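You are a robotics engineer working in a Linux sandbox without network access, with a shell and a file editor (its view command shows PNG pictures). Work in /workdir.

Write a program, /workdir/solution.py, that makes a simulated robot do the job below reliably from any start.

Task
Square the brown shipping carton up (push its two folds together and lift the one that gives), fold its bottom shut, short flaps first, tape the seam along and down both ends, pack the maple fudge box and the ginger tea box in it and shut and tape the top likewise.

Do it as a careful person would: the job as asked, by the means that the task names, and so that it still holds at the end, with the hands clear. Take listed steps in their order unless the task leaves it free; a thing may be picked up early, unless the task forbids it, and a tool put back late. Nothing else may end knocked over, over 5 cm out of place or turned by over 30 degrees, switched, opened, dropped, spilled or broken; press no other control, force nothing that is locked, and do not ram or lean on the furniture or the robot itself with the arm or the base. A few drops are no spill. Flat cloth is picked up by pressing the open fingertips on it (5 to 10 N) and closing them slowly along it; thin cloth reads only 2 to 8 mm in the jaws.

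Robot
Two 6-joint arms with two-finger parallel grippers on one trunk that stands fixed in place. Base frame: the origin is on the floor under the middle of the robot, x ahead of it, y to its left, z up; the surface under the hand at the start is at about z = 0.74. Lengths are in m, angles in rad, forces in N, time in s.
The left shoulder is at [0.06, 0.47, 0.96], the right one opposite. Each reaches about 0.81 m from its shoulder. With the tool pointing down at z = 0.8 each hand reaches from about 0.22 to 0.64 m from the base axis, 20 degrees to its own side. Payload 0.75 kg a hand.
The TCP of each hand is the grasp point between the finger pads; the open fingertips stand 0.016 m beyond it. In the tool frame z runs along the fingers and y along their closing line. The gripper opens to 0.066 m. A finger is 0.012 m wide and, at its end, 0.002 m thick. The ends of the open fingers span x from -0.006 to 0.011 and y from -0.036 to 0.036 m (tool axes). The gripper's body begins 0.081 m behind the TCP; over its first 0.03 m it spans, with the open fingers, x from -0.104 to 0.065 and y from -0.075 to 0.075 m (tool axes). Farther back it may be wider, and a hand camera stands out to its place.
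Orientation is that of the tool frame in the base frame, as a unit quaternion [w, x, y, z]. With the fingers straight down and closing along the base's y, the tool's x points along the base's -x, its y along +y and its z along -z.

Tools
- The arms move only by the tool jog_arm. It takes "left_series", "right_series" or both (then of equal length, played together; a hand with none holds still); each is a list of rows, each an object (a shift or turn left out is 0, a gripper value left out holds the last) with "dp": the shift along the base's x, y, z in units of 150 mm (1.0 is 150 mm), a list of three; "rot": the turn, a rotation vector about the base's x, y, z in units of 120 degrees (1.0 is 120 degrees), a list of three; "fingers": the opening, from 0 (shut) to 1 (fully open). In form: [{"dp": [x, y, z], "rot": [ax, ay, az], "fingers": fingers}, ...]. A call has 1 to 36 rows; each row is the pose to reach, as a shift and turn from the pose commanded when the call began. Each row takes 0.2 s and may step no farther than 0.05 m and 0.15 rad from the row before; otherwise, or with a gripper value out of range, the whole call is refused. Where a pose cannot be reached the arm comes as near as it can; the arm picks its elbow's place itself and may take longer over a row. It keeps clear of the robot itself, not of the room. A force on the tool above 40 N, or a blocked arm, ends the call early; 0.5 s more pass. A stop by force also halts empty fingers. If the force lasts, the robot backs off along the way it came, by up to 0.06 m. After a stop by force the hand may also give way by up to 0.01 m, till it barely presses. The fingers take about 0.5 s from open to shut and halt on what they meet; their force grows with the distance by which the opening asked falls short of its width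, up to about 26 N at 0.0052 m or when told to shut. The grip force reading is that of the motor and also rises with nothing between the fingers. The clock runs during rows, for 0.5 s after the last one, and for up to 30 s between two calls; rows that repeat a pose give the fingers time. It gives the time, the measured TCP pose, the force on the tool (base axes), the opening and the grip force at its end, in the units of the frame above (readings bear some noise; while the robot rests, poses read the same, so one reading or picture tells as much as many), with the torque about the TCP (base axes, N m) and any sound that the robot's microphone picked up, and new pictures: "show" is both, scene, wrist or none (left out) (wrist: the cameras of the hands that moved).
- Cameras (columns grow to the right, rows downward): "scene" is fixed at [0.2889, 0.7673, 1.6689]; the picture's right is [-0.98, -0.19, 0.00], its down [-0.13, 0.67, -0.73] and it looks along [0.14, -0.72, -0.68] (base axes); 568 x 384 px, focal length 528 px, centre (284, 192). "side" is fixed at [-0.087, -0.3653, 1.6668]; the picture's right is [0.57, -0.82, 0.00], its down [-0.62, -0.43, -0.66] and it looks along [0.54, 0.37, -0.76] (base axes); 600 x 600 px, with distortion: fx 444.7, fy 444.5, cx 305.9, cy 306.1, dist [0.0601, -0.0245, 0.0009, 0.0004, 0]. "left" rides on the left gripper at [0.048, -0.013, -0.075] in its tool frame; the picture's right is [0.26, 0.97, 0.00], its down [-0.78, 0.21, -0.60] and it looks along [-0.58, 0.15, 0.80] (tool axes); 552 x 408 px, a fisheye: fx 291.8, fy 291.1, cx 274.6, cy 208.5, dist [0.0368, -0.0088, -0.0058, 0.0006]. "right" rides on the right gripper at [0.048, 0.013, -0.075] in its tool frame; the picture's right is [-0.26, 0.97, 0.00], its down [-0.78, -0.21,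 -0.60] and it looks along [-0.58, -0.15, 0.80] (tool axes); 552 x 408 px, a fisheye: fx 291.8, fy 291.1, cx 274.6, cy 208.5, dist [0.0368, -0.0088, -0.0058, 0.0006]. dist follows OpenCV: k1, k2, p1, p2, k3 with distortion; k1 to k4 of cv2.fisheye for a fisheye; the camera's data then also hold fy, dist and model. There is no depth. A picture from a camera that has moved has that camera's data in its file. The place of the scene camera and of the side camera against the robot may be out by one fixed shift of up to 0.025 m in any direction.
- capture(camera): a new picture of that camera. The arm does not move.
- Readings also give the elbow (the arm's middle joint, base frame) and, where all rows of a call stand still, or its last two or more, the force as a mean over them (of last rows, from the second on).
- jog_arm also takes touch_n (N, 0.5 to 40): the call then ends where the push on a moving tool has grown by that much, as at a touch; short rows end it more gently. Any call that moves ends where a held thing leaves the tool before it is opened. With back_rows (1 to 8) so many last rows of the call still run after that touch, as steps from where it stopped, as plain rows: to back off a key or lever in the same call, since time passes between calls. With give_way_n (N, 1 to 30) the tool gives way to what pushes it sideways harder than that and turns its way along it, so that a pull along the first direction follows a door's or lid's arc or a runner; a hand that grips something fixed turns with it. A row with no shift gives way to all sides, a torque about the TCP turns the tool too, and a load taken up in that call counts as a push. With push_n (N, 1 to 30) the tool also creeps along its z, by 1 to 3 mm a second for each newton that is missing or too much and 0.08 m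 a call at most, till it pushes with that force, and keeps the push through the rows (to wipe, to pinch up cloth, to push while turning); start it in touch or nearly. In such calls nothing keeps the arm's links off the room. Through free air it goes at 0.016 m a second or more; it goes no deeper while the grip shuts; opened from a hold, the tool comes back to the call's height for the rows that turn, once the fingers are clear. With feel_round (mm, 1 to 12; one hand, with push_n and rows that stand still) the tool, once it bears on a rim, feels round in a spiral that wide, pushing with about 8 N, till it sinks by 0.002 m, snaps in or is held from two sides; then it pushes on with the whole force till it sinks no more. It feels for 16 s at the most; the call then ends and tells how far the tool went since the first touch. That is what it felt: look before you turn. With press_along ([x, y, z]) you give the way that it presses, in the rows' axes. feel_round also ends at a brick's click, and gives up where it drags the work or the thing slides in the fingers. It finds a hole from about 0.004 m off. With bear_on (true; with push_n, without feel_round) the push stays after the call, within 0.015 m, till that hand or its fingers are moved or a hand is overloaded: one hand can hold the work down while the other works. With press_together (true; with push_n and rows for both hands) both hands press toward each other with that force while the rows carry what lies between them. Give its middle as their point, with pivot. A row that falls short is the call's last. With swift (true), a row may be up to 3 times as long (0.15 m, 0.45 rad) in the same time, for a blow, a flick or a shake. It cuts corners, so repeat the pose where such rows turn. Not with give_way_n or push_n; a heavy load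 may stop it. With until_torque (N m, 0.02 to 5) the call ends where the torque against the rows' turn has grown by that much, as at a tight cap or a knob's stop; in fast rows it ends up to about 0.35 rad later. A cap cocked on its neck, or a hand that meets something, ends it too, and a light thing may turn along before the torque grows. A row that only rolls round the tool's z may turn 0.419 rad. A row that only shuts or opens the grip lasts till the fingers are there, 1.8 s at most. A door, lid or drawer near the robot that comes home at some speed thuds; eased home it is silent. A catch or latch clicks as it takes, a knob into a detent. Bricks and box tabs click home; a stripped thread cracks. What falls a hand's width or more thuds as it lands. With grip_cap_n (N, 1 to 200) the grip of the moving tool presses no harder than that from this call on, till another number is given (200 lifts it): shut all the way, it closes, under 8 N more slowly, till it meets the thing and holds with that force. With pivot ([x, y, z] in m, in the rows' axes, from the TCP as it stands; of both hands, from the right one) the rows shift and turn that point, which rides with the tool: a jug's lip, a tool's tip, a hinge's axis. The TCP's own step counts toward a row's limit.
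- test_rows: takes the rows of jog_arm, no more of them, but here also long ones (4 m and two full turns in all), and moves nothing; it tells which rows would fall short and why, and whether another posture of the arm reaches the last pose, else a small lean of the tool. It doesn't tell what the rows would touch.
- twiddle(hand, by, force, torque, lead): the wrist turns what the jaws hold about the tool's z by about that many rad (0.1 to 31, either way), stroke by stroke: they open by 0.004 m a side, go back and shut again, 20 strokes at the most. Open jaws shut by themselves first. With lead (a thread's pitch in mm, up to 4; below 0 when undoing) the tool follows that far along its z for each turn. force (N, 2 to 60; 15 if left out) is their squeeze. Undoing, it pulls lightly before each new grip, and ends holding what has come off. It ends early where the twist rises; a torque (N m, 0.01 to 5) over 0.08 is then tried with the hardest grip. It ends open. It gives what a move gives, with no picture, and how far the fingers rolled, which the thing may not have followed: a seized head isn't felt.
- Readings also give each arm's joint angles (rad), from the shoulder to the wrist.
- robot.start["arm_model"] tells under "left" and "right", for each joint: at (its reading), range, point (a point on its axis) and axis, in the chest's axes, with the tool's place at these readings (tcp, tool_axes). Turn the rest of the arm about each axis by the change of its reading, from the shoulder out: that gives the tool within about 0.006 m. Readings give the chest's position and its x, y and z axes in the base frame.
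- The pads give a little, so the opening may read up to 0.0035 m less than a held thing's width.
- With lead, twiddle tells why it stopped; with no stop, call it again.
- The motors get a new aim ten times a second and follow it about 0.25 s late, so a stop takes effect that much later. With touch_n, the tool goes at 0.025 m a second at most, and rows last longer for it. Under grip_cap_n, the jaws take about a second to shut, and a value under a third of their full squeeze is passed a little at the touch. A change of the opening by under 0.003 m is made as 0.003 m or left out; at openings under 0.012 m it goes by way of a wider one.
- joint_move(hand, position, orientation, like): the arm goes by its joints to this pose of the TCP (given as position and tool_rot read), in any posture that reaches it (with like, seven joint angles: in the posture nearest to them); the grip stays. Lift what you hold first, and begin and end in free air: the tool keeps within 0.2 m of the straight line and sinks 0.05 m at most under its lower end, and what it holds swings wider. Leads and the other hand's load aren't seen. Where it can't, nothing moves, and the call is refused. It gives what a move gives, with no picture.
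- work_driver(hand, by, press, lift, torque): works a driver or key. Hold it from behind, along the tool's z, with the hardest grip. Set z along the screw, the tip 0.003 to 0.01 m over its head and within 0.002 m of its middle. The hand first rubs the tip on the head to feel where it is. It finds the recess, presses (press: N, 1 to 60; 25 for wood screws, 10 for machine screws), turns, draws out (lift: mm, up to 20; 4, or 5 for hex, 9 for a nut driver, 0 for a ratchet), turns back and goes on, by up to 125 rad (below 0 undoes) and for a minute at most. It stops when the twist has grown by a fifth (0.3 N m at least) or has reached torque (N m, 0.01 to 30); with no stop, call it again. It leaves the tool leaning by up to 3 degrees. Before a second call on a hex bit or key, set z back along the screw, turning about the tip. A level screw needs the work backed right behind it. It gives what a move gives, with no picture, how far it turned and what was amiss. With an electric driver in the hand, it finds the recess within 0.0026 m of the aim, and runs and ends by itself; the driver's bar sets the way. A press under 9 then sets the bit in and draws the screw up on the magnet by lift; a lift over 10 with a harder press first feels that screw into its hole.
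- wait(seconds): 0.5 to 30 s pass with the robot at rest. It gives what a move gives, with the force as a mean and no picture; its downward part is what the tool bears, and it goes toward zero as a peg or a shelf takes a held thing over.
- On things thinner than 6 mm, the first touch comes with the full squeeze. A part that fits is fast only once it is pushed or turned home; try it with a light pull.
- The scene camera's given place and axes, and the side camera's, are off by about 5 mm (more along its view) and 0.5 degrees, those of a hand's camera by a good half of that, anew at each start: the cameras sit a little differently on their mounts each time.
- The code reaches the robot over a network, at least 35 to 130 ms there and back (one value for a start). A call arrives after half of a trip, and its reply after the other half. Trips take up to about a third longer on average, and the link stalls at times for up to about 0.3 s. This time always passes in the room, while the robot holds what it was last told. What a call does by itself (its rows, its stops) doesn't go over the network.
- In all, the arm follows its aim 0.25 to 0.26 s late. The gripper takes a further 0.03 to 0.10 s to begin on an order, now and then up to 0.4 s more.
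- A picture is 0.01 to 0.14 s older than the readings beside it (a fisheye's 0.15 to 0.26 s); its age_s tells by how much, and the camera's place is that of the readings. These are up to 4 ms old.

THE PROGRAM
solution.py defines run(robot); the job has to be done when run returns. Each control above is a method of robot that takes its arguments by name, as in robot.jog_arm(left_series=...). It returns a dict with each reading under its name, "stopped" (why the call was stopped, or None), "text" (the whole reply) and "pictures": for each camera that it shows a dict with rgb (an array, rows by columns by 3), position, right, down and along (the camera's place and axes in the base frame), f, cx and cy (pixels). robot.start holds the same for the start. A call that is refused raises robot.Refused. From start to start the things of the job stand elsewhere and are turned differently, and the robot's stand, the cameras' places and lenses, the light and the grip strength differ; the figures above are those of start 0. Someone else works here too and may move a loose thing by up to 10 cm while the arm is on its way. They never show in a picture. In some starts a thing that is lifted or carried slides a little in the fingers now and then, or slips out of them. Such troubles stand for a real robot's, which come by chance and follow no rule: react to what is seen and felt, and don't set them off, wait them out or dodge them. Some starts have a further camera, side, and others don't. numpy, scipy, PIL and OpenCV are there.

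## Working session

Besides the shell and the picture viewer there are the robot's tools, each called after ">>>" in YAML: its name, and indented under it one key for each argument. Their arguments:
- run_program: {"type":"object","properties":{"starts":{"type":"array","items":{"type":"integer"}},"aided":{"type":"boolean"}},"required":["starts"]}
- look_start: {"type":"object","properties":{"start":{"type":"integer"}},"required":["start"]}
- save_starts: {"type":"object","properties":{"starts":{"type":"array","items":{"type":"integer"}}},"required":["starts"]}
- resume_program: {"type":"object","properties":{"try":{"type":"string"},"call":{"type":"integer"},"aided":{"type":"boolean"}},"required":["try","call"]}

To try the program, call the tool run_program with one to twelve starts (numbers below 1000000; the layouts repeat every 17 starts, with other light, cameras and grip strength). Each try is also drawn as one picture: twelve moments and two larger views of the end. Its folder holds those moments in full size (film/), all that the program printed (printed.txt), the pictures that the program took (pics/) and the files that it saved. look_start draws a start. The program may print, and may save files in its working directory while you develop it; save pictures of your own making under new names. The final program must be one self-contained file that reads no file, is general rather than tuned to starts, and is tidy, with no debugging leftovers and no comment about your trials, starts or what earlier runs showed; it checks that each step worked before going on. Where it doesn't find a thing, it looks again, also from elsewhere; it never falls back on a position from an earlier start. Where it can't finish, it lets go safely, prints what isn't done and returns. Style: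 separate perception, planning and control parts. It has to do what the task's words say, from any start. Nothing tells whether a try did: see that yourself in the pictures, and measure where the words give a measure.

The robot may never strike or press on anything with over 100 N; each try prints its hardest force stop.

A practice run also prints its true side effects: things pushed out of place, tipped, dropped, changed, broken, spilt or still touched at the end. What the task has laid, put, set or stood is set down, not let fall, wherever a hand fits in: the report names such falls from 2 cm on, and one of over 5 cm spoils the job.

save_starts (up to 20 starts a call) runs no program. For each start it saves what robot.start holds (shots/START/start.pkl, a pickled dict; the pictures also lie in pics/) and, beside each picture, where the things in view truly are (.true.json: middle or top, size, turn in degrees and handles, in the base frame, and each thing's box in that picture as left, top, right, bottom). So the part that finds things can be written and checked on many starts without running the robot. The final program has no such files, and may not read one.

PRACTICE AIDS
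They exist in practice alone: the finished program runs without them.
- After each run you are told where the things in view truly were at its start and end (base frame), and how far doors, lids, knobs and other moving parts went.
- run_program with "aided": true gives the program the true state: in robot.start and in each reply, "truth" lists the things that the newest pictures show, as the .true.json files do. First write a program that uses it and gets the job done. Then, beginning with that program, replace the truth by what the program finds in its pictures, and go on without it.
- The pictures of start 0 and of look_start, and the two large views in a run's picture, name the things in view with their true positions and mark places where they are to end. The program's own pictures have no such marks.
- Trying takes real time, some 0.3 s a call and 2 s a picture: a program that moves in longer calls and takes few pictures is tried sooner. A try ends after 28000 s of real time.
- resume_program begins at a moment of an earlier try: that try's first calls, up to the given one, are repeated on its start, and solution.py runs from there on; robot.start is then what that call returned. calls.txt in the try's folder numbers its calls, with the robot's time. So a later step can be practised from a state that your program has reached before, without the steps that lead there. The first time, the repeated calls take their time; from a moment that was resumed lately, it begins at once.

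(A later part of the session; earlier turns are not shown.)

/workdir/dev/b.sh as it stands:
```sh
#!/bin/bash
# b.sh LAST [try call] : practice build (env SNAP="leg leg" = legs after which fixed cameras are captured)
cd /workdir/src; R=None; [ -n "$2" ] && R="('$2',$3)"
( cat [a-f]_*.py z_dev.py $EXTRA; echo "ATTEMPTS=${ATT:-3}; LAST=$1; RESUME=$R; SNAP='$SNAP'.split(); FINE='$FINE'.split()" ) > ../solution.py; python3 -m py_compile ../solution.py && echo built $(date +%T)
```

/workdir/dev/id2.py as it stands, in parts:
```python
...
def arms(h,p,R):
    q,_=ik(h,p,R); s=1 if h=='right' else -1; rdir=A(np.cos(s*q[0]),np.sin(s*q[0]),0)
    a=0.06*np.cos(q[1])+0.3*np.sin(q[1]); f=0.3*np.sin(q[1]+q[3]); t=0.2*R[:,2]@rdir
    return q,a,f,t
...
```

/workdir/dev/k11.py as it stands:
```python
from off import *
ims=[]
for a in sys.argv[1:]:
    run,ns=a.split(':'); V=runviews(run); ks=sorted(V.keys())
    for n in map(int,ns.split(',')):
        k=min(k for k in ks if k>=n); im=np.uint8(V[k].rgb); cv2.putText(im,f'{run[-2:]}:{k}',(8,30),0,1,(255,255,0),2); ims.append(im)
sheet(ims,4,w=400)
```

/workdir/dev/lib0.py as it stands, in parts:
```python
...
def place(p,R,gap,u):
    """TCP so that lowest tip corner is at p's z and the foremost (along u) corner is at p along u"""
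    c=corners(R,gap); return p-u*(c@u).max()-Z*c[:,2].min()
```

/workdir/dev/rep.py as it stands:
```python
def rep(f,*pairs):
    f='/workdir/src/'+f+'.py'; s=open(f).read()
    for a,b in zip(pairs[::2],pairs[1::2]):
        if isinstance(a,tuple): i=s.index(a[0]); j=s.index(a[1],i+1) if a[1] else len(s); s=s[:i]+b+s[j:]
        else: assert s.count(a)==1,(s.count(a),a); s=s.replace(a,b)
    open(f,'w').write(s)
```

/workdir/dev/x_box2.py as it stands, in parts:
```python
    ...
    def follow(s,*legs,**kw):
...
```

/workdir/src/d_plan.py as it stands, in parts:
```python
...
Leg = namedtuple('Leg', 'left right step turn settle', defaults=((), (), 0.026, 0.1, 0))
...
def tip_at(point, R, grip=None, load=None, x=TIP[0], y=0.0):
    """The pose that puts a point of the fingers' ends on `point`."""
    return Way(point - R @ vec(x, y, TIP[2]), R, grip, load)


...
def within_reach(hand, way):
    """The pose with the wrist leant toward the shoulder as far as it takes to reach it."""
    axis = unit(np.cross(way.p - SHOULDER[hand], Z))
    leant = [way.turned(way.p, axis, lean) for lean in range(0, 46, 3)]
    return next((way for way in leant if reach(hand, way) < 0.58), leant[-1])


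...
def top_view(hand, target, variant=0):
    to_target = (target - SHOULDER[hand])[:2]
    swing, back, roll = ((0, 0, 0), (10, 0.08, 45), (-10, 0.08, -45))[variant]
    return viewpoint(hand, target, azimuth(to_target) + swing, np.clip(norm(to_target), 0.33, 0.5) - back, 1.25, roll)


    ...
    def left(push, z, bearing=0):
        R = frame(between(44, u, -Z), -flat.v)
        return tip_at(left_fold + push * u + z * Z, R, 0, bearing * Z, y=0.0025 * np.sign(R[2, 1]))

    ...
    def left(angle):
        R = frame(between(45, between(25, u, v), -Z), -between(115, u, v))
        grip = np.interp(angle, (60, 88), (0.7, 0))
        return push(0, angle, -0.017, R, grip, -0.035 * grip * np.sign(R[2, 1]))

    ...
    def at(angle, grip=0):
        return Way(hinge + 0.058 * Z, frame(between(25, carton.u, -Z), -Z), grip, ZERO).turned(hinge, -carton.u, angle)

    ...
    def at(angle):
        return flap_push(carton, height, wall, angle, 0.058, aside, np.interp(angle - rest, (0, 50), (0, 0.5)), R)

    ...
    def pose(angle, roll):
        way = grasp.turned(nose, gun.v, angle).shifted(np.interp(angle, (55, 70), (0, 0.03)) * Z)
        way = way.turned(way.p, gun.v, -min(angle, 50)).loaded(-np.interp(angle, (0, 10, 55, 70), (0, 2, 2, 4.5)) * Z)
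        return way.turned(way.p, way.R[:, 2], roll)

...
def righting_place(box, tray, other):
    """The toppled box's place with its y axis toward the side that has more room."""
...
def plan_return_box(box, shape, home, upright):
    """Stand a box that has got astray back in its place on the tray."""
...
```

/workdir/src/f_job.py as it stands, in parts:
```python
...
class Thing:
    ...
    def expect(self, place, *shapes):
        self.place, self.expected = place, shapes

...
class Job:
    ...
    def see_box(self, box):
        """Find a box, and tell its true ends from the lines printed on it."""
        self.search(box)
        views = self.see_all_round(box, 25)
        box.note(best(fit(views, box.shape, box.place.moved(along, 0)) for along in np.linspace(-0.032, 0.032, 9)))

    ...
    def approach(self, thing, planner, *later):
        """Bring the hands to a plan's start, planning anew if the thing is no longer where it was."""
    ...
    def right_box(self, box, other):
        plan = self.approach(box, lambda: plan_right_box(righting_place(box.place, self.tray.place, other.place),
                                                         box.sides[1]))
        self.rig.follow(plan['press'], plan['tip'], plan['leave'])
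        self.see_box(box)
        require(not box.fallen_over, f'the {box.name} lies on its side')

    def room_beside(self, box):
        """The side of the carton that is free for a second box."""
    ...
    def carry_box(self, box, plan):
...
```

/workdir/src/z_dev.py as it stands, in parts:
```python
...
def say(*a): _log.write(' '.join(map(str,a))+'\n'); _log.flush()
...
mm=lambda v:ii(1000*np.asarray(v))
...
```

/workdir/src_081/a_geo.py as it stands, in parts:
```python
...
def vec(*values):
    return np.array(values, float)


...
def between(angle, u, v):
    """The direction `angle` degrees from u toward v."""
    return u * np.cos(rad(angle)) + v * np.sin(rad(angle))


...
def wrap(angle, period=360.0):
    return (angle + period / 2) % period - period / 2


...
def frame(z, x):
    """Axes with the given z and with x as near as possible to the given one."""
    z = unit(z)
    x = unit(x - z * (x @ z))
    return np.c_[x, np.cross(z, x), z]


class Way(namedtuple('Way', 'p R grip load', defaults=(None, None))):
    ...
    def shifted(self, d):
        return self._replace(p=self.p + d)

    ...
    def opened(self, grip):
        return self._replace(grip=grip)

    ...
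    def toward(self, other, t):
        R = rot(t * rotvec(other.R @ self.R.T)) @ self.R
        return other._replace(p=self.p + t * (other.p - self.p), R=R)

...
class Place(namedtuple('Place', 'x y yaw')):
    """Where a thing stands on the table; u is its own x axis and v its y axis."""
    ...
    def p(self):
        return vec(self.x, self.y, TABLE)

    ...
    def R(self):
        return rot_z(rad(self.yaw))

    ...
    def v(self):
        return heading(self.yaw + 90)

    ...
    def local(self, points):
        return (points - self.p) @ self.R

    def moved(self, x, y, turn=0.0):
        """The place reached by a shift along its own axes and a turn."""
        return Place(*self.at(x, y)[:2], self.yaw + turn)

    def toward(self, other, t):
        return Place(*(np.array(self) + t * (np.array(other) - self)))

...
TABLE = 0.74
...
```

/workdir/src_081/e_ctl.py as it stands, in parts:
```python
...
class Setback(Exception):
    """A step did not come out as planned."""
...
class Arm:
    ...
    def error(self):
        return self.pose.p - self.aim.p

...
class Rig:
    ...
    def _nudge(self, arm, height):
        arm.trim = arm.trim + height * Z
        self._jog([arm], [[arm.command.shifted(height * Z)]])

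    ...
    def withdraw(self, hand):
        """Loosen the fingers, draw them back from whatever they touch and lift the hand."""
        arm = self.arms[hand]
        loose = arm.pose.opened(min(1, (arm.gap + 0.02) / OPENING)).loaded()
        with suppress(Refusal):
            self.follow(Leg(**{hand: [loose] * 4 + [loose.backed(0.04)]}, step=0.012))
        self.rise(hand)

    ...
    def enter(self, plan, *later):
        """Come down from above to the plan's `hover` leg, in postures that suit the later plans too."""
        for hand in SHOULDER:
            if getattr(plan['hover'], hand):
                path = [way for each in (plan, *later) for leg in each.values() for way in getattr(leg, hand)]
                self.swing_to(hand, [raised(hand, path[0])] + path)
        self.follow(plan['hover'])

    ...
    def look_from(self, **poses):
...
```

View /workdir/v/a.png

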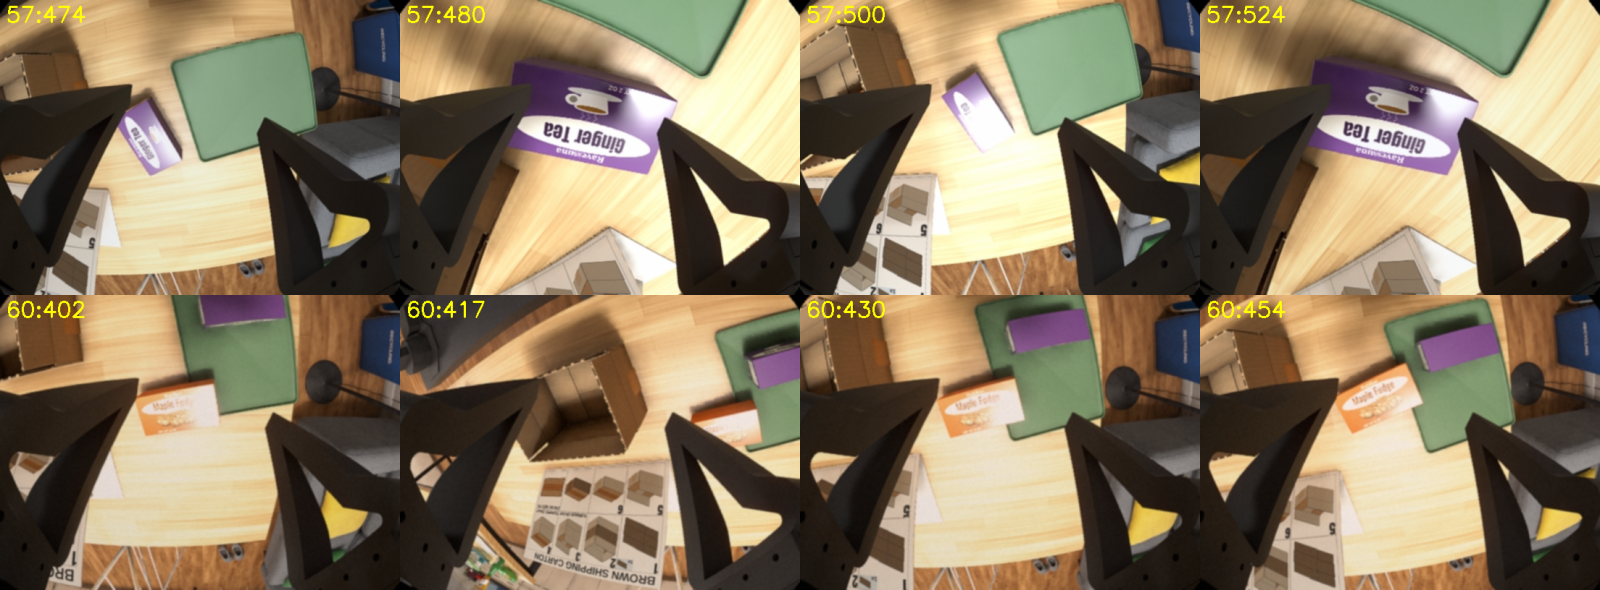

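```bash
cd /workdir/dev; cat > /tmp/e2.py <<'EOF'
from rep import rep
rep('d_plan',
'''def plan_right_box(box, shape):
    """Press a toppled box near the top edge on its own y side, and draw it up over the edge below."""''',
'''def plan_right_box(box, shape, inset):
    """Press a toppled box this far from the top edge on its own y side, and draw it up over the edge below."""''',
'''- 0.011 * between(tilt, out, -Z)''','''- inset * between(tilt, out, -Z)''',
'''press=Leg([at(0, -8), at(0, -8, 6)], step=0.008),
                tip=Leg([at(0, -8, 6, 2.5), at(12, -3, 6, 1), at(25, 8, 5),''',
'''press=Leg([at(0, -8), at(0, -8, 7)], step=0.008),
                tip=Leg([at(0, -8, 7, 2.5), at(12, -3, 7, 1), at(25, 8, 5),''')
rep('e_ctl',
'''    def sink(self, hand):''',
'''    def bear(self, hand):
        """Go on at the height at which pressing fingertips have come to rest."""
        arm = self.arms[hand]
        self._nudge(arm, np.clip(1.5 * arm.error[2], -0.005, 0.007))

    def sink(self, hand):''')
rep('f_job',
('''    def right_box(self, box, other):''','''    def room_beside('''),
'''    def right_box(self, box, other):
        for inset in (0.008, 0.005, 0.011):
            plan = self.approach(box, lambda: plan_right_box(righting_place(box.place, self.tray.place, other.place),
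                                                             box.sides[1], inset))
            self.rig.follow(plan['press'])
            self.rig.bear('left')
            self.rig.follow(plan['tip'], plan['leave'])
            self.see_box(box)
            if not box.fallen_over:
                return
        raise Setback(f'the {box.name} lies on its side')

''')
EOF
PYTHONPATH=. python3 /tmp/e2.py
cat > x_top2.py <<'EOF'

# practice only: set the boxes down near the tray's rim, topple them, and have them righted
_steps=Job.steps
def top_steps(self):
    rig=self.rig; rnd=np.random.default_rng(int(abs(rig.left.reading.p[0])*1e6)+SEED)
    def once(f):
        done=[]
        def g():
            if not done: done.append(1); f()
        return g
    def look():
        for b in(self.tea,self.fudge): b.expect(self.tray.place); self.see_box(b); b.home=b.place
    def topple(box,other):
        self.see_box(box); b=box.place
        for _ in range(5000):
            to=Place(b.x+rnd.uniform(-.07,.05),b.y+rnd.uniform(-.17,0),b.yaw+rnd.uniform(-25,25)); to=to.moved(0,0,rnd.choice((0,180)))
            pts=np.array([to.at(x,y) for x in(-.07,0,.07) for y in(-.04,0,.05,.11)])
            if (abs(other.place.local(pts))[:,:2]-(.068,.026)).max(1).min()>.012 and pts[:,1].min()>.15 and pts[:,1].max()<b.y+.08 and pts[:,0].min()>.28 and pts[:,0].max()<.6 and to.at(0,.2)[0]>.24: break
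        self.carry_box(box,self.approach(box,lambda:plan_return_box(box.place,box.shape,to,box.sides[0]))); say('   DROP',box.name,mm(to[:2]),'%.0f'%to.yaw)
        plan=plan_right_box(to,box.sides[0],.012); rig.enter(plan); box.expect(to.moved(0,.06))
        rig.follow(plan['press'],plan['tip']._replace(left=plan['tip'].left[:5],step=.004)); rig.withdraw('left')
    def fix(box,other):
        self.see_box(box)
        if box.fallen_over: self.right_box(box,other)
        self.carry_box(box,self.approach(box,lambda:plan_return_box(box.place,box.shape,box.home,box.sides[0]))); box.expect(box.home); say('   FIXED')
    o=_steps(self)[:3]+[('look',look)]
    for b,c in((self.fudge,self.tea),(self.tea,self.fudge))*2: o+=[('topple',once(lambda b=b,c=c:topple(b,c))),('fix',lambda b=b,c=c:fix(b,c))]
    return o
Job.steps=top_steps; SEED=0; Job.see_carton=lambda s:0
EOF
ATT=3 EXTRA=../dev/x_top2.py ./b.sh 30
```

```text
built 17:52:17
```

>>> run_program:
  starts: [57,60,62,66]
  aided: true

```text
start 57: the program ran to its end; ended at 1126 s after 667 calls; force stops 0; side effects: parcel tray was pushed out of place; picture: runs/083_start57/film.png
truly, at the start (base frame, m): brown shipping carton middle [0.309, -0.077, 0.742], turned -67.0 degrees; maple fudge box middle [0.327, 0.27, 0.78], turned 8.0 degrees; brown shipping carton inside top [0.268, -0.094, 0.818], turned -67.0 degrees; ginger tea box middle [0.343, 0.154, 0.779], turned 8.0 degrees; treat tray middle [0.335, 0.209, 0.745], turned 8.0 degrees; brown shipping carton left top flap middle [0.373, -0.011, 0.748], turned to 0.0 degrees (shut 90.0, open 0.0); brown shipping carton left wall middle [0.295, -0.045, 0.748], turned to 2.0 degrees (shut 90.0, open 0.0); brown shipping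 carton left bottom flap middle [0.217, -0.078, 0.748], turned to 0.0 degrees (shut 90.0, open 0.0); brown shipping carton front bottom flap middle [0.227, -0.112, 0.742], turned to 0.0 degrees (shut 90.0, open 0.0); brown shipping carton front top flap middle [0.39, -0.042, 0.742], turned to 0.0 degrees (shut 90.0, open 0.0); brown shipping carton back wall middle [0.368, -0.215, 0.751], turned to 178.0 degrees (shut 90.0, open 0.0); brown shipping carton back bottom flap middle [0.286, -0.25, 0.751], turned to 0.0 degrees (shut 90.0, open 0.0); brown shipping carton back top flap middle [0.449, -0.18, 0.751], turned to 0.0 degrees (shut 90.0, open 0.0); brown shipping carton right wall middle [0.381, -0.247, 0.744], turned to 2.0 degrees (shut 90.0, open 0.0); brown shipping carton right bottom flap middle [0.303, -0.28, 0.744], turned to -0.0 degrees (shut 90.0, open 0.0); brown shipping carton right top flap middle [0.459, -0.214, 0.744], turned to -0.0 degrees (shut 90.0, open 0.0)
truly, at the end (base frame, m): brown shipping carton middle [0.309, -0.077, 0.742], turned -67.0 degrees; maple fudge box middle [0.459, 0.502, 0.78], turned 7.0 degrees; brown shipping carton inside top [0.268, -0.094, 0.818], turned -67.0 degrees; ginger tea box middle [0.502, 0.171, 0.766], turned 2.0 degrees; brown shipping carton left top flap middle [0.373, -0.011, 0.748], turned to 0.0 degrees (shut 90.0, open 0.0); treat tray middle [0.464, 0.439, 0.745], turned 7.0 degrees; brown shipping carton front top flap middle [0.39, -0.042, 0.742], turned to 0.0 degrees (shut 90.0, open 0.0); brown shipping carton left wall middle [0.295, -0.045, 0.748], turned to 2.0 degrees (shut 90.0, open 0.0)
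truly, parts that move: brown shipping carton left top flap turns from 90 (shut) to 0 (open) degrees: 0 at the start, 0 to 0 on the way, 0 at the end; brown shipping carton left wall turns from 90 (shut) to 0 (open) degrees: 2 at the start, 2 to 2 on the way, 2 at the end; brown shipping carton left bottom flap turns from 90 (shut) to 0 (open) degrees: 0 at the start, 0 to 0 on the way, 0 at the end; brown shipping carton front bottom flap turns from 90 (shut) to 0 (open) degrees: 0 at the start, 0 to 0 on the way, 0 at the end; brown shipping carton front top flap turns from 90 (shut) to 0 (open) degrees: 0 at the start, 0 to 0 on the way, 0 at the end; brown shipping carton back wall turns from 90 (shut) to 0 (open) degrees: 178 at the start, 178 to 178 on the way, 178 at the end; brown shipping carton back bottom flap turns from 90 (shut) to 0 (open) degrees: 0 at the start, 0 to 0 on the way, 0 at the end; brown shipping carton back top flap turns from 90 (shut) to 0 (open) degrees: 0 at the start, 0 to 0 on the way, 0 at the end

start 60: the program ran to its end; ended at 849 s after 492 calls; force stops 0; side effects: parcel tray was pushed out of place; picture: runs/083_start60/film.png
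truly, at the start (base frame, m): brown shipping carton middle [0.344, -0.11, 0.742], turned -79.0 degrees; maple fudge box middle [0.436, 0.23, 0.78], turned -80.0 degrees; brown shipping carton inside top [0.301, -0.119, 0.818], turned -79.0 degrees; ginger tea box middle [0.32, 0.21, 0.779], turned -80.0 degrees; brown shipping carton left wall middle [0.337, -0.076, 0.748], turned to 2.0 degrees (shut 90.0, open 0.0); brown shipping carton left bottom flap middle [0.254, -0.092, 0.748], turned to 0.0 degrees (shut 90.0, open 0.0); brown shipping carton front bottom flap middle [0.257, -0.128, 0.742], turned to 0.0 degrees (shut 90.0, open 0.0); brown shipping carton back wall middle [0.374, -0.257, 0.751], turned to 178.0 degrees (shut 90.0, open 0.0); brown shipping carton left top flap middle [0.421, -0.059, 0.748], turned to 0.0 degrees (shut 90.0, open 0.0); brown shipping carton front top flap middle [0.431, -0.093, 0.742], turned to 0.0 degrees (shut 90.0, open 0.0); brown shipping carton back bottom flap middle [0.287, -0.275, 0.751], turned to 0.0 degrees (shut 90.0, open 0.0); treat tray middle [0.375, 0.219, 0.745], turned -80.0 degrees; brown shipping carton back top flap middle [0.461, -0.24, 0.751], turned to 0.0 degrees (shut 90.0, open 0.0); red tape gun middle [0.409, -0.439, 0.769], turned -7.0 degrees; carton leaflet middle [0.71, -0.048, 0.873], turned -88.0 degrees
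truly, at the end (base frame, m): brown shipping carton middle [0.344, -0.11, 0.742], turned -79.0 degrees; maple fudge box middle [0.52, 0.442, 0.78], turned -80.0 degrees; brown shipping carton inside top [0.301, -0.119, 0.818], turned -79.0 degrees; ginger tea box middle [0.237, 0.183, 0.766], turned -59.0 degrees
truly, parts that move: brown shipping carton left wall turns from 90 (shut) to 0 (open) degrees: 2 at the start, 2 to 2 on the way, 2 at the end; brown shipping carton left bottom flap turns from 90 (shut) to 0 (open) degrees: 0 at the start, 0 to 0 on the way, 0 at the end; brown shipping carton front bottom flap turns from 90 (shut) to 0 (open) degrees: 0 at the start, 0 to 0 on the way, 0 at the end; brown shipping carton back wall turns from 90 (shut) to 0 (open) degrees: 178 at the start, 178 to 178 on the way, 178 at the end; brown shipping carton left top flap turns from 90 (shut) to 0 (open) degrees: 0 at the start, 0 to 0 on the way, 0 at the end; brown shipping carton front top flap turns from 90 (shut) to 0 (open) degrees: 0 at the start, 0 to 0 on the way, 0 at the end; brown shipping carton back bottom flap turns from 90 (shut) to 0 (open) degrees: 0 at the start, 0 to 0 on the way, 0 at the end; brown shipping carton back top flap turns from 90 (shut) to 0 (open) degrees: 0 at the start, 0 to 0 on the way, 0 at the end

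start 62: the program ran to its end; ended at 827 s after 500 calls; force stops 1, the hardest at 43 N; side effects: parcel tray was pushed out of place; picture: runs/083_start62/film.png
truly, at the start (base frame, m): brown shipping carton middle [0.427, -0.159, 0.742], turned -79.0 degrees; maple fudge box middle [0.488, 0.198, 0.78], turned 36.0 degrees; brown shipping carton inside top [0.383, -0.168, 0.818], turned -79.0 degrees; ginger tea box middle [0.558, 0.104, 0.779], turned 36.0 degrees; brown shipping carton front bottom flap middle [0.339, -0.176, 0.742], turned to 0.0 degrees (shut 90.0, open 0.0); brown shipping carton left bottom flap middle [0.337, -0.141, 0.748], turned to 0.0 degrees (shut 90.0, open 0.0); brown shipping carton back bottom flap middle [0.367, -0.323, 0.751], turned to 0.0 degrees (shut 90.0, open 0.0); brown shipping carton left wall middle [0.42, -0.125, 0.748], turned to 2.0 degrees (shut 90.0, open 0.0); brown shipping carton back wall middle [0.455, -0.307, 0.751], turned to 178.0 degrees (shut 90.0, open 0.0); brown shipping carton right bottom flap middle [0.378, -0.357, 0.744], turned to -0.0 degrees (shut 90.0, open 0.0); brown shipping carton right wall middle [0.461, -0.341, 0.744], turned to 2.0 degrees (shut 90.0, open 0.0); treat tray middle [0.525, 0.148, 0.745], turned 36.0 degrees; brown shipping carton left top flap middle [0.503, -0.109, 0.748], turned to 0.0 degrees (shut 90.0, open 0.0); brown shipping carton front top flap middle [0.514, -0.143, 0.742], turned to 0.0 degrees (shut 90.0, open 0.0); brown shipping carton back top flap middle [0.542, -0.29, 0.751], turned to 0.0 degrees (shut 90.0, open 0.0); brown shipping carton right top flap middle [0.545, -0.325, 0.744], turned to -0.0 degrees (shut 90.0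, open 0.0)
truly, at the end (base frame, m): brown shipping carton middle [0.427, -0.159, 0.742], turned -79.0 degrees; maple fudge box middle [0.433, 0.442, 0.78], turned 34.0 degrees; brown shipping carton inside top [0.383, -0.168, 0.818], turned -79.0 degrees; ginger tea box middle [0.496, 0.343, 0.779], turned 36.0 degrees; treat tray middle [0.464, 0.388, 0.745], turned 36.0 degrees; brown shipping carton back bottom flap middle [0.367, -0.323, 0.751], turned to 0.0 degrees (shut 90.0, open 0.0); brown shipping carton back wall middle [0.455, -0.307, 0.751], turned to 178.0 degrees (shut 90.0, open 0.0); brown shipping carton right bottom flap middle [0.378, -0.357, 0.744], turned to -0.0 degrees (shut 90.0, open 0.0); brown shipping carton front bottom flap middle [0.339, -0.176, 0.742], turned to 0.0 degrees (shut 90.0, open 0.0); brown shipping carton right wall middle [0.461, -0.341, 0.744], turned to 2.0 degrees (shut 90.0, open 0.0); brown shipping carton left bottom flap middle [0.337, -0.141, 0.748], turned to 0.0 degrees (shut 90.0, open 0.0); brown shipping carton left wall middle [0.42, -0.125, 0.748], turned to 2.0 degrees (shut 90.0, open 0.0)
truly, parts that move: brown shipping carton front bottom flap turns from 90 (shut) to 0 (open) degrees: 0 at the start, 0 to 0 on the way, 0 at the end; brown shipping carton left bottom flap turns from 90 (shut) to 0 (open) degrees: 0 at the start, 0 to 0 on the way, 0 at the end; brown shipping carton back bottom flap turns from 90 (shut) to 0 (open) degrees: 0 at the start, 0 to 0 on the way, 0 at the end; brown shipping carton left wall turns from 90 (shut) to 0 (open) degrees: 2 at the start, 2 to 2 on the way, 2 at the end; brown shipping carton back wall turns from 90 (shut) to 0 (open) degrees: 178 at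 the start, 178 to 178 on the way, 178 at the end; brown shipping carton right bottom flap turns from 90 (shut) to 0 (open) degrees: -0 at the start, -0 to -0 on the way, -0 at the end; brown shipping carton right wall turns from 90 (shut) to 0 (open) degrees: 2 at the start, 2 to 2 on the way, 2 at the end; brown shipping carton left top flap turns from 90 (shut) to 0 (open) degrees: 0 at the start, 0 to 0 on the way, 0 at the end

start 66: the program ran to its end; ended at 848 s after 514 calls; force stops 0; side effects: parcel tray was pushed out of place; picture: runs/083_start66/film.png
truly, at the start (base frame, m): brown shipping carton middle [0.356, -0.097, 0.742], turned -87.0 degrees; maple fudge box middle [0.416, 0.182, 0.78], turned 87.0 degrees; brown shipping carton inside top [0.311, -0.099, 0.818], turned -87.0 degrees; ginger tea box middle [0.533, 0.176, 0.779], turned 87.0 degrees; treat tray middle [0.478, 0.179, 0.745], turned 87.0 degrees; brown shipping carton back wall middle [0.363, -0.246, 0.751], turned to 178.0 degrees (shut 90.0, open 0.0); brown shipping carton back top flap middle [0.452, -0.242, 0.751], turned to 0.0 degrees (shut 90.0, open 0.0); brown shipping carton right wall middle [0.364, -0.282, 0.744], turned to 2.0 degrees (shut 90.0, open 0.0); brown shipping carton back bottom flap middle [0.274, -0.251, 0.751], turned to 0.0 degrees (shut 90.0, open 0.0); brown shipping carton right top flap middle [0.449, -0.277, 0.744], turned to -0.0 degrees (shut 90.0, open 0.0); brown shipping carton right bottom flap middle [0.28, -0.285, 0.744], turned to -0.0 degrees (shut 90.0, open 0.0); brown shipping carton left wall middle [0.354, -0.061, 0.748], turned to 2.0 degrees (shut 90.0, open 0.0); brown shipping carton front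 top flap middle [0.444, -0.092, 0.742], turned to 0.0 degrees (shut 90.0, open 0.0); brown shipping carton front bottom flap middle [0.267, -0.101, 0.742], turned to 0.0 degrees (shut 90.0, open 0.0); brown shipping carton left top flap middle [0.439, -0.057, 0.748], turned to 0.0 degrees (shut 90.0, open 0.0); brown shipping carton left bottom flap middle [0.269, -0.066, 0.748], turned to 0.0 degrees (shut 90.0, open 0.0)
truly, at the end (base frame, m): brown shipping carton middle [0.356, -0.097, 0.742], turned -87.0 degrees; maple fudge box middle [0.392, 0.344, 0.78], turned 88.0 degrees; brown shipping carton inside top [0.311, -0.099, 0.818], turned -87.0 degrees; ginger tea box middle [0.51, 0.337, 0.779], turned 87.0 degrees; treat tray middle [0.454, 0.342, 0.745], turned 88.0 degrees; brown shipping carton back wall middle [0.363, -0.246, 0.751], turned to 178.0 degrees (shut 90.0, open 0.0); brown shipping carton right wall middle [0.364, -0.282, 0.744], turned to 2.0 degrees (shut 90.0, open 0.0); brown shipping carton back top flap middle [0.452, -0.242, 0.751], turned to 0.0 degrees (shut 90.0, open 0.0); brown shipping carton back bottom flap middle [0.274, -0.251, 0.751], turned to 0.0 degrees (shut 90.0, open 0.0); brown shipping carton right top flap middle [0.449, -0.277, 0.744], turned to -0.0 degrees (shut 90.0, open 0.0); brown shipping carton right bottom flap middle [0.28, -0.285, 0.744], turned to -0.0 degrees (shut 90.0, open 0.0); brown shipping carton left top flap middle [0.439, -0.057, 0.748], turned to 0.0 degrees (shut 90.0, open 0.0); brown shipping carton front top flap middle [0.444, -0.092, 0.742], turned to 0.0 degrees (shut 90.0, open 0.0); brown shipping carton left wall middle [0.354, -0.061, 0.748], turned to 2.0 degrees (shut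 90.0, open 0.0); brown shipping carton front bottom flap middle [0.267, -0.101, 0.742], turned to 0.0 degrees (shut 90.0, open 0.0); brown shipping carton left bottom flap middle [0.269, -0.066, 0.748], turned to 0.0 degrees (shut 90.0, open 0.0)
truly, parts that move: brown shipping carton back wall turns from 90 (shut) to 0 (open) degrees: 178 at the start, 178 to 178 on the way, 178 at the end; brown shipping carton back top flap turns from 90 (shut) to 0 (open) degrees: 0 at the start, 0 to 0 on the way, 0 at the end; brown shipping carton right wall turns from 90 (shut) to 0 (open) degrees: 2 at the start, 2 to 2 on the way, 2 at the end; brown shipping carton back bottom flap turns from 90 (shut) to 0 (open) degrees: 0 at the start, 0 to 0 on the way, 0 at the end; brown shipping carton right top flap turns from 90 (shut) to 0 (open) degrees: -0 at the start, -0 to -0 on the way, -0 at the end; brown shipping carton right bottom flap turns from 90 (shut) to 0 (open) degrees: -0 at the start, -0 to -0 on the way, -0 at the end; brown shipping carton left wall turns from 90 (shut) to 0 (open) degrees: 2 at the start, 2 to 2 on the way, 2 at the end; brown shipping carton front top flap turns from 90 (shut) to 0 (open) degrees: 0 at the start, 0 to 0 on the way, 0 at the end
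```

```bash
cd /workdir; cat > dev/bd2.sh <<'EOF'
#!/bin/bash
# bd2.sh RUNDIR : truth after each all-round look, press errors and setbacks
sed -n '/DROP/,$p' /workdir/runs/$1/log.txt | awk '/  round/{r=1;next} r{r=0; print; next} /DROP|FIXED|SETBACK|FAIL| press l|stopped/{print}' | sed -E "s/^ +//; s/see +([0-9]+) (orange|purple) [0-9.]+ \([-0-9,]+\) [-0-9.]+ s(0\.[0-9]+)/#\1/; s/[][']//g; s/\.0,/,/g; s/Setback while trying to [a-z]*: //; s/ (maple|ginger)//g; s/ box//g; s/[0-9]+ press l\(.*,(.*)\)g.*/p\1/; s/\(\(/(/" | cut -c1-70 | tr '\n' ';' | sed 's/DROP/\nDROP/g'; echo
EOF
chmod +x dev/bd2.sh; for s in 57 60 62 66; do echo "== $s"; dev/bd2.sh 083_start$s; done
```

```text
== 57

DROP fudge (387,458) 12;p6;#153 over, (389,479,773), 18, 89);p6;#177 (373,525,787), 18, 180);FIXED;#204 (471,385,779), 7, 0);
DROP tea (429,246) -16;p-2;#237 over, (517,296,775), -15, 81);p8;#260 (535,302,785), -11, 166);FIXED;#288 (454,500,780), 7, 180);
DROP fudge (391,464) 8;p6;#321 over, (390,481,772), 11, 90);p6;#346 (379,534,787), 10, 0);FIXED;#372 (466,393,779), 8, 180);
DROP tea (461,309) 179;p6;#407 over, (497,267,766), 3, 90);p-2;#435 over, (502,259,766), 6, 90);p-2;#460 over, (503,246,766), 4, 90);p-2;#487 over, (504,243,766), 4, 90);SETBACK 487 the tea lies on its side;#504 over, (504,243,766), 4, 90);p-2;#527 over, (505,231,766), 4, 90);p-2;#552 over, (505,215,766), 2, 90);p-2;#576 over, (505,206,766), 2, 90);SETBACK 576 the tea lies on its side;#591 over, (505,206,766), 2, 90);p-2;#616 over, (503,192,766), 2, 90);p-2;#639 over, (501,179,766), 1, 90);p-2;#664 over, (502,171,766), 2, 90);SETBACK 664 the tea lies on its side;FAIL;
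== 60

DROP fudge (491,273) 94;p6;#154 over, (464,267,770), -86, 89);p6;#179 (510,268,782), -87, 5);FIXED;#207 (404,419,779), -81, 0);
DROP tea (346,275) 274;p8;#240 over, (358,263,773), -56, 88);p7;#265 over, (336,242,766), -48, 90);p-1;#290 over, (321,234,766), -49, 90);p-1;#314 over, (308,225,766), -50, 90);SETBACK 314 the tea lies on its side;#329 over, (308,225,766), -50, 90);p-1;#352 over, (295,217,766), -51, 90);p-2;#376 over, (277,203,766), -50, 90);p-2;#400 over, (262,196,766), -52, 90);SETBACK 400 the tea lies on its side;#415 over, (262,196,766), -52, 90);p-2;#440 over, (241,186,766), -53, 90);p-1;#465 over, (242,187,766), -53, 90);p-2;#489 over, (237,183,766), -59, 90);SETBACK 489 the tea lies on its side;FAIL;
== 62

DROP fudge (418,389) 60;p5;#153 over, (387,404,772), -120, 89);p6;! 162 stopped in row 36 (left hand): the force on the tool passed its ;SETBACK 162 a move ended early (stopped in row 36 (left hand): the for;#178 over, (378,401,771), -120, 89);p4;#202 (333,426,787), -121, 179);#220 (333,426,787), -121, 179);FIXED;#246 (496,344,779), 36, 0);
DROP tea (430,323) 217;p7;#277 over, (449,310,774), 26, 89);p7;#300 (465,274,786), 17, 180);FIXED;#326 (431,440,780), 35, 179);
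DROP fudge (417,396) 59;p4;#360 over, (384,408,771), -121, 91);p4;#385 lean, (353,430,790), -124, 28);FIXED;#413 (497,344,779), 36, 180);#430 (465,391,779), 39, 180);
DROP tea (443,310) 216;p7;#463 over, (459,292,774), 31, 90);p7;#487 (477,263,786), 24, 0);FIXED;
== 66

DROP fudge (362,325) 265;p0;#158 over, (389,328,768), 86, 90);p1;#188 lean, (341,331,784), 86, 12);#206 (341,331,784), 86, 12);#224 (341,331,784), 86, 12);FIXED;#250 (509,340,779), 88, 0);
DROP tea (550,301) 82;p2;#284 over, (503,313,770), 84, 90);p2;#307 (550,307,779), 84, 0);FIXED;#332 (394,342,780), 88, 0);
DROP fudge (358,316) 261;p3;#365 over, (383,315,768), 82, 90);p1;#389 over, (382,315,768), 82, 90);p1;#419 (337,321,785), 85, 11);FIXED;#446 (510,342,779), 88, 0);
DROP tea (476,253) 266;p8;#479 over, (484,263,775), 86, 90);p8;#502 (517,266,784), 86, 175);FIXED;
```

```bash
cd /workdir; sed -n 52,78p src/z_dev.py | cut -c1-330; grep STEP runs/083_start57/log.txt | tail -3; grep STEP runs/083_start60/log.txt | tail -2
```

```text
    for k in [k for k in G if k.startswith('plan_')]: G[k]=named(G[k])
    fo=Rig.follow
    def follow(self,*legs,**kw):
        t=''
        for l in legs:
            nm=S.leg=names.get(id(l),('',))[0]
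            try: t+=fo(self,l,**kw)
            finally:
                if nm:
                    if nm in SNAP: S.capture(camera='scene'); S.capture(camera='side') if 'side' in S.start['pictures'] else 0
                    g=S.T.get('red tape gun'); a=self.right; sl=''
                    if g and 'red tape gun' in S.fresh and 'right' in S.job.held and a.gap>.018:
                        Gm=a.pose.R@GUN_GRASP.R.T; sl='slip'+mm(Gm.T@(vec(*g['centre'])-a.pose.p)+GUN_GRASP.p)+mm(GUN_GRASP.p-S.job.grasp.p)+'%.1f'%deg(rotvec(S.job.seat.R@GUN_GRASP.R.T)[1])
                    if nm!='hover': say('   ',S.n,nm,*['%s%sg%.1f'%(a.hand[0],mm(a.pose.p-a.aim.p),1e3*a.gap) for a,p in zip((self.left,self.right),l) if p],cstate(S),sl,*['F%s%.0f'%(h[0],norm(S.last[h+'_force'])) for h in SHOULDER if norm(S.last.get(h+'_force',0))>35])
        return t
    jg=Rig._jog; jf=open('joints.pkl','wb')
    def jog(self,arms,rows,**kw):
        k=dict(f.split(':') for f in FINE).get(S.__dict__.get('leg',''))
        if k and len(rows)>int(k):
            t=''
            for i in range(0,len(rows),int(k)):
                t+=jog(self,arms,rows[i:i+int(k)],**kw); say('      .',S.n,i,*['%s%s e%sg%.1f'%(a.hand[0],mm(a.pose.p+a.pose.R@TIP),mm(a.reading.p-a.command.p),1e3*a.gap) for a in arms],cstate(S))
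                if S.leg in SNAP: S.capture(camera='scene')
            return t
        t=jg(self,arms,rows,**kw)
        for a in arms: pickle.dump((S.n,S.__dict__.get('leg',''),a.hand,inverse(a.hand,a.command,a.q),a.q,a.travel,a.load,a._give(),a.gap,a.trim,len(rows)),jf)
        jf.flush(); return t
STEP 9 fix call 309 t 516 cpu 108
STEP 10 topple call 359 t 599 cpu 120
STEP 11 fix call 392 t 655 cpu 125
STEP 6 topple call 194 t 326 cpu 87
STEP 7 fix call 228 t 385 cpu 92
```

```bash
cd /workdir/dev; cat > x_tip.py <<'EOF'

def right_box(self,box,other):
    rig=self.rig; S=rig.robot
    for inset in (0.008,0.014):
        pl=righting_place(box.place,self.tray.place,other.place)
        plan=self.approach(box,lambda:plan_right_box(pl,box.sides[1],inset)); rig.follow(plan['press']); rig.bear('left'); ways=plan['tip'].left
        ways=[ways[0]]+[a.toward(b,t)._replace(load=a.load+t*(b.load-a.load)) for a,b in zip(ways,ways[1:]) for t in(.5,1)]; t0=None
        for w in ways:
            rig.follow(plan['tip']._replace(left=[w])); S.capture(camera='left'); t=[v for k,v in S.T.items() if box.name in k][0]; a=rig.left
            t0=vec(*t['centre']) if t0 is None else t0
            say('   tip',mm(pl.local(a.pose.p+a.pose.R@vec(0,0,.016)))[1:],'err',mm(pl.R.T@a.error),'box',mm(pl.R.T@(vec(*t['centre'])-t0)),t.get('tilt'))
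        rig.follow(plan['leave']); self.see_box(box)
        if not box.fallen_over: break
Job.right_box=right_box
EOF
ATT=1 EXTRA="../dev/x_top2.py ../dev/x_tip.py" ./b.sh 30 083_start57 392
```

```text
built 18:18:07
```

>>> resume_program:
  try: "083_start57"
  call: 392
  aided: true

```text
start 57: the program ran to its end; ended at 812 s after 130 calls; force stops 0; side effects: parcel tray was pushed out of place; picture: runs/084_start57/film.png
truly, at the start (base frame, m): brown shipping carton middle [0.309, -0.077, 0.742], turned -67.0 degrees; maple fudge box middle [0.327, 0.27, 0.78], turned 8.0 degrees; brown shipping carton inside top [0.268, -0.094, 0.818], turned -67.0 degrees; ginger tea box middle [0.343, 0.154, 0.779], turned 8.0 degrees; treat tray middle [0.335, 0.209, 0.745], turned 8.0 degrees; brown shipping carton left top flap middle [0.373, -0.011, 0.748], turned to 0.0 degrees (shut 90.0, open 0.0); brown shipping carton left wall middle [0.295, -0.045, 0.748], turned to 2.0 degrees (shut 90.0, open 0.0); brown shipping carton left bottom flap middle [0.217, -0.078, 0.748], turned to 0.0 degrees (shut 90.0, open 0.0); brown shipping carton front bottom flap middle [0.227, -0.112, 0.742], turned to 0.0 degrees (shut 90.0, open 0.0); brown shipping carton front top flap middle [0.39, -0.042, 0.742], turned to 0.0 degrees (shut 90.0, open 0.0); brown shipping carton back wall middle [0.368, -0.215, 0.751], turned to 178.0 degrees (shut 90.0, open 0.0); brown shipping carton back bottom flap middle [0.286, -0.25, 0.751], turned to 0.0 degrees (shut 90.0, open 0.0); brown shipping carton back top flap middle [0.449, -0.18, 0.751], turned to 0.0 degrees (shut 90.0, open 0.0); brown shipping carton right wall middle [0.381, -0.247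, 0.744], turned to 2.0 degrees (shut 90.0, open 0.0); brown shipping carton right bottom flap middle [0.303, -0.28, 0.744], turned to -0.0 degrees (shut 90.0, open 0.0); brown shipping carton right top flap middle [0.459, -0.214, 0.744], turned to -0.0 degrees (shut 90.0, open 0.0)
truly, at the end (base frame, m): brown shipping carton middle [0.309, -0.077, 0.742], turned -67.0 degrees; maple fudge box middle [0.459, 0.502, 0.78], turned 7.0 degrees; brown shipping carton inside top [0.268, -0.094, 0.818], turned -67.0 degrees; ginger tea box middle [0.512, 0.246, 0.765], turned 5.0 degrees; treat tray middle [0.464, 0.439, 0.745], turned 7.0 degrees; brown shipping carton left top flap middle [0.373, -0.011, 0.748], turned to 0.0 degrees (shut 90.0, open 0.0); brown shipping carton back wall middle [0.368, -0.215, 0.751], turned to 178.0 degrees (shut 90.0, open 0.0); brown shipping carton back bottom flap middle [0.286, -0.25, 0.751], turned to 0.0 degrees (shut 90.0, open 0.0); brown shipping carton right wall middle [0.381, -0.247, 0.744], turned to 2.0 degrees (shut 90.0, open 0.0); brown shipping carton right bottom flap middle [0.303, -0.28, 0.744], turned to -0.0 degrees (shut 90.0, open 0.0); red tape gun middle [0.338, -0.449, 0.769], turned -1.0 degrees; brown shipping carton front top flap middle [0.39, -0.042, 0.742], turned to 0.0 degrees (shut 90.0, open 0.0); brown shipping carton back top flap middle [0.449, -0.18, 0.751], turned to 0.0 degrees (shut 90.0, open 0.0); brown shipping carton right top flap middle [0.459, -0.214, 0.744], turned to -0.0 degrees (shut 90.0, open 0.0)
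truly, parts that move: brown shipping carton left top flap turns from 90 (shut) to 0 (open) degrees: 0 at the start, 0 to 0 on the way, 0 at the end; brown shipping carton left wall turns from 90 (shut) to 0 (open) degrees: 2 at the start, 2 to 2 on the way, 2 at the end; brown shipping carton left bottom flap turns from 90 (shut) to 0 (open) degrees: 0 at the start, 0 to 0 on the way, 0 at the end; brown shipping carton front bottom flap turns from 90 (shut) to 0 (open) degrees: 0 at the start, 0 to 0 on the way, 0 at the end; brown shipping carton front top flap turns from 90 (shut) to 0 (open) degrees: 0 at the start, 0 to 0 on the way, 0 at the end; brown shipping carton back wall turns from 90 (shut) to 0 (open) degrees: 178 at the start, 178 to 178 on the way, 178 at the end; brown shipping carton back bottom flap turns from 90 (shut) to 0 (open) degrees: 0 at the start, 0 to 0 on the way, 0 at the end; brown shipping carton back top flap turns from 90 (shut) to 0 (open) degrees: 0 at the start, 0 to 0 on the way, 0 at the end
```

```bash
cd /workdir; grep -E "^   tip|press|FAIL|Error" runs/084*/log.txt | cut -c1-110
```

```text
    414 press l(-3,2,-2)g47.8 C(338,-146,746) az-67 w2 b t 
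   tip -3,30,53) err (-3,3,-2) box (0,0,0) 90
   tip -3,33,54) err (-3,1,-1) box (0,2,2) 93
   tip -3,39,53) err (-3,1,-2) box (1,4,5) 99
   tip -3,47,52) err (-3,3,-2) box (1,9,10) 109
   tip -3,53,51) err (-3,3,-3) box (2,13,13) 116
   tip -3,57,48) err (-3,1,-2) box (3,16,15) 123
   tip -4,62,45) err (-4,-1,-3) box (4,-7,0) 90
   tip -4,66,40) err (-4,-2,-4) box (4,-7,0) 90
   tip -4,72,36) err (-4,-1,-3) box (4,-7,0) 90
   tip -4,77,31) err (-4,0,-3) box (4,-7,0) 90
   tip -3,82,28) err (-3,1,0) box (4,-7,0) 90
   tip -2,95,31) err (-2,2,0) box (4,-7,0) 90
   tip -2,106,34) err (-2,1,-1) box (4,-7,0) 90
    465 press l(-2,1,-2)g45.4  
   tip -2,22,52) err (-2,1,-3) box (0,0,0) 90
   tip -3,23,53) err (-3,-3,-3) box (0,1,0) 91
   tip -3,28,54) err (-3,-4,-3) box (0,3,3) 95
   tip -3,36,55) err (-3,-3,-2) box (0,8,7) 104
   tip -3,41,54) err (-3,-3,-2) box (0,11,10) 109
   tip -2,50,52) err (-2,-1,-2) box (0,1,0) 90
   tip -3,56,47) err (-3,-2,-5) box (0,1,0) 90
   tip -4,63,39) err (-4,-1,-9) box (0,1,0) 90
   tip -6,67,37) err (-5,-3,-7) box (0,1,0) 90
   tip -5,74,33) err (-5,-1,-7) box (0,1,0) 90
   tip -4,81,28) err (-4,2,-5) box (0,1,0) 90
   tip -3,93,32) err (-3,2,-6) box (0,1,0) 90
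   tip -4,104,34) err (-4,0,-7) box (0,1,0) 90
FAIL
```

```bash
cd /workdir/dev; cat > x_tip2.py <<'EOF'

# practice only: compare righting strokes on the bare table
_steps=Job.steps
VAR={'A':(.009,.00015,(8,8,8,7,5)),'B':(.012,0,(10,10,10,9,7)),'C':(.008,.0003,(9,9,9,9,7)),'D':(.012,.0002,(11,11,11,11,9))}
def stroke(box,shape,inset,grow,F):
    _,wide,high=2*shape.blocks[0].half; out,pivot=box.v,box.at(0,wide/2,0.003)
    def at(tilt,lean,press=0,pull=0):
        point=pivot+high*between(tilt,Z,out)-inset*between(tilt,out,-Z)-grow*tilt*out
        R=within_reach('left',tip_at(point,frame(-between(lean,Z,out),out))).R
        return tip_at(point,R,0.7,press*Z-pull*out,x=0)
    free=within_reach('left',at(80,30).shifted(0.02*out+0.015*Z))
    return dict(hover=Leg([at(0,-8).opened(1).shifted(0.05*Z)],settle=2),press=Leg([at(0,-8),at(0,-8,F[0])],step=0.008),
        tip=Leg([at(0,-8,F[0],2.5),at(12,-3,F[1],1),at(25,8,F[2]),at(40,20,F[3],-1),at(55,28,F[4],-1),at(70,30),free],step=0.002,turn=0.04),
        leave=Leg([within_reach('left',free.shifted(0.08*Z))],step=0.015))
def tip_steps(self):
    rig=self.rig; S=rig.robot; rnd=np.random.default_rng(int(abs(rig.left.reading.p[0])*1e6))
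    def trials(box):
        box.expect(self.tray.place); self.see_box(box); box.home=box.place; C=vec(.42,min(.21,self.tray.place.y-.22),TABLE)
        tr=lambda:[v for k,v in S.T.items() if box.name in k][0]
        def put(): to=Place(*C[:2],rnd.uniform(-45,135)); self.carry_box(box,self.approach(box,lambda:plan_return_box(box.place,box.shape,to,box.sides[0]))); box.expect(to)
        put(); self.see_box(box); off=vec(*box.place[:2])-tr()['centre'][:2]; k=0; fresh=True
        for _ in range(24):
            rig.look_from(left=top_view('left',box.middle)); t=tr(); over=45<t['tilt']<135
            box.place=Place(*(t['centre'][:2]+off),t['yaw']); box.shape=box.sides[over]
            if not over and not fresh: put(); fresh=True; continue
            pl=max(box.place,box.place.moved(0,0,180),key=lambda p:p.v@(C-p.p+.004*X)); v='ABCD'[k%4]
            plan=stroke(pl,box.shape,*(VAR[v] if over else (.012,0,(8,8,6,3,2))))
            try:
                rig.enter(plan); rig.follow(plan['press']); e=rig.left.error[2]; over and rig.bear('left'); rig.follow(plan['tip'],plan['leave'])
            except Setback as s: say('   setback',s); rig.withdraw('left')
            fresh=False
            if over:
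                rig.look_from(left=top_view('left',box.middle)); n=tr(); k+=1
                say('   TRY',box.name[:5],v,'z%d az%.0f p%.0f'%(1e3*t['centre'][2],wrap(pl.yaw+90),1e3*e),'OK' if not 45<n['tilt']<135 else 'no','%.0f'%(1e3*pl.v@(vec(*n['centre'])-t['centre'])))
                if k==8: break
        self.see_box(box)
        if not box.fallen_over: self.carry_box(box,self.approach(box,lambda:plan_return_box(box.place,box.shape,box.home,box.sides[0])))
    return _steps(self)[:3]+[('tea',lambda:trials(self.tea)),('fudge',lambda:trials(self.fudge))]
Job.steps=tip_steps; Job.see_carton=lambda s:0
EOF
ATT=1 EXTRA="../dev/x_tip2.py" ./b.sh 30
```

```text
built 18:39:28
```

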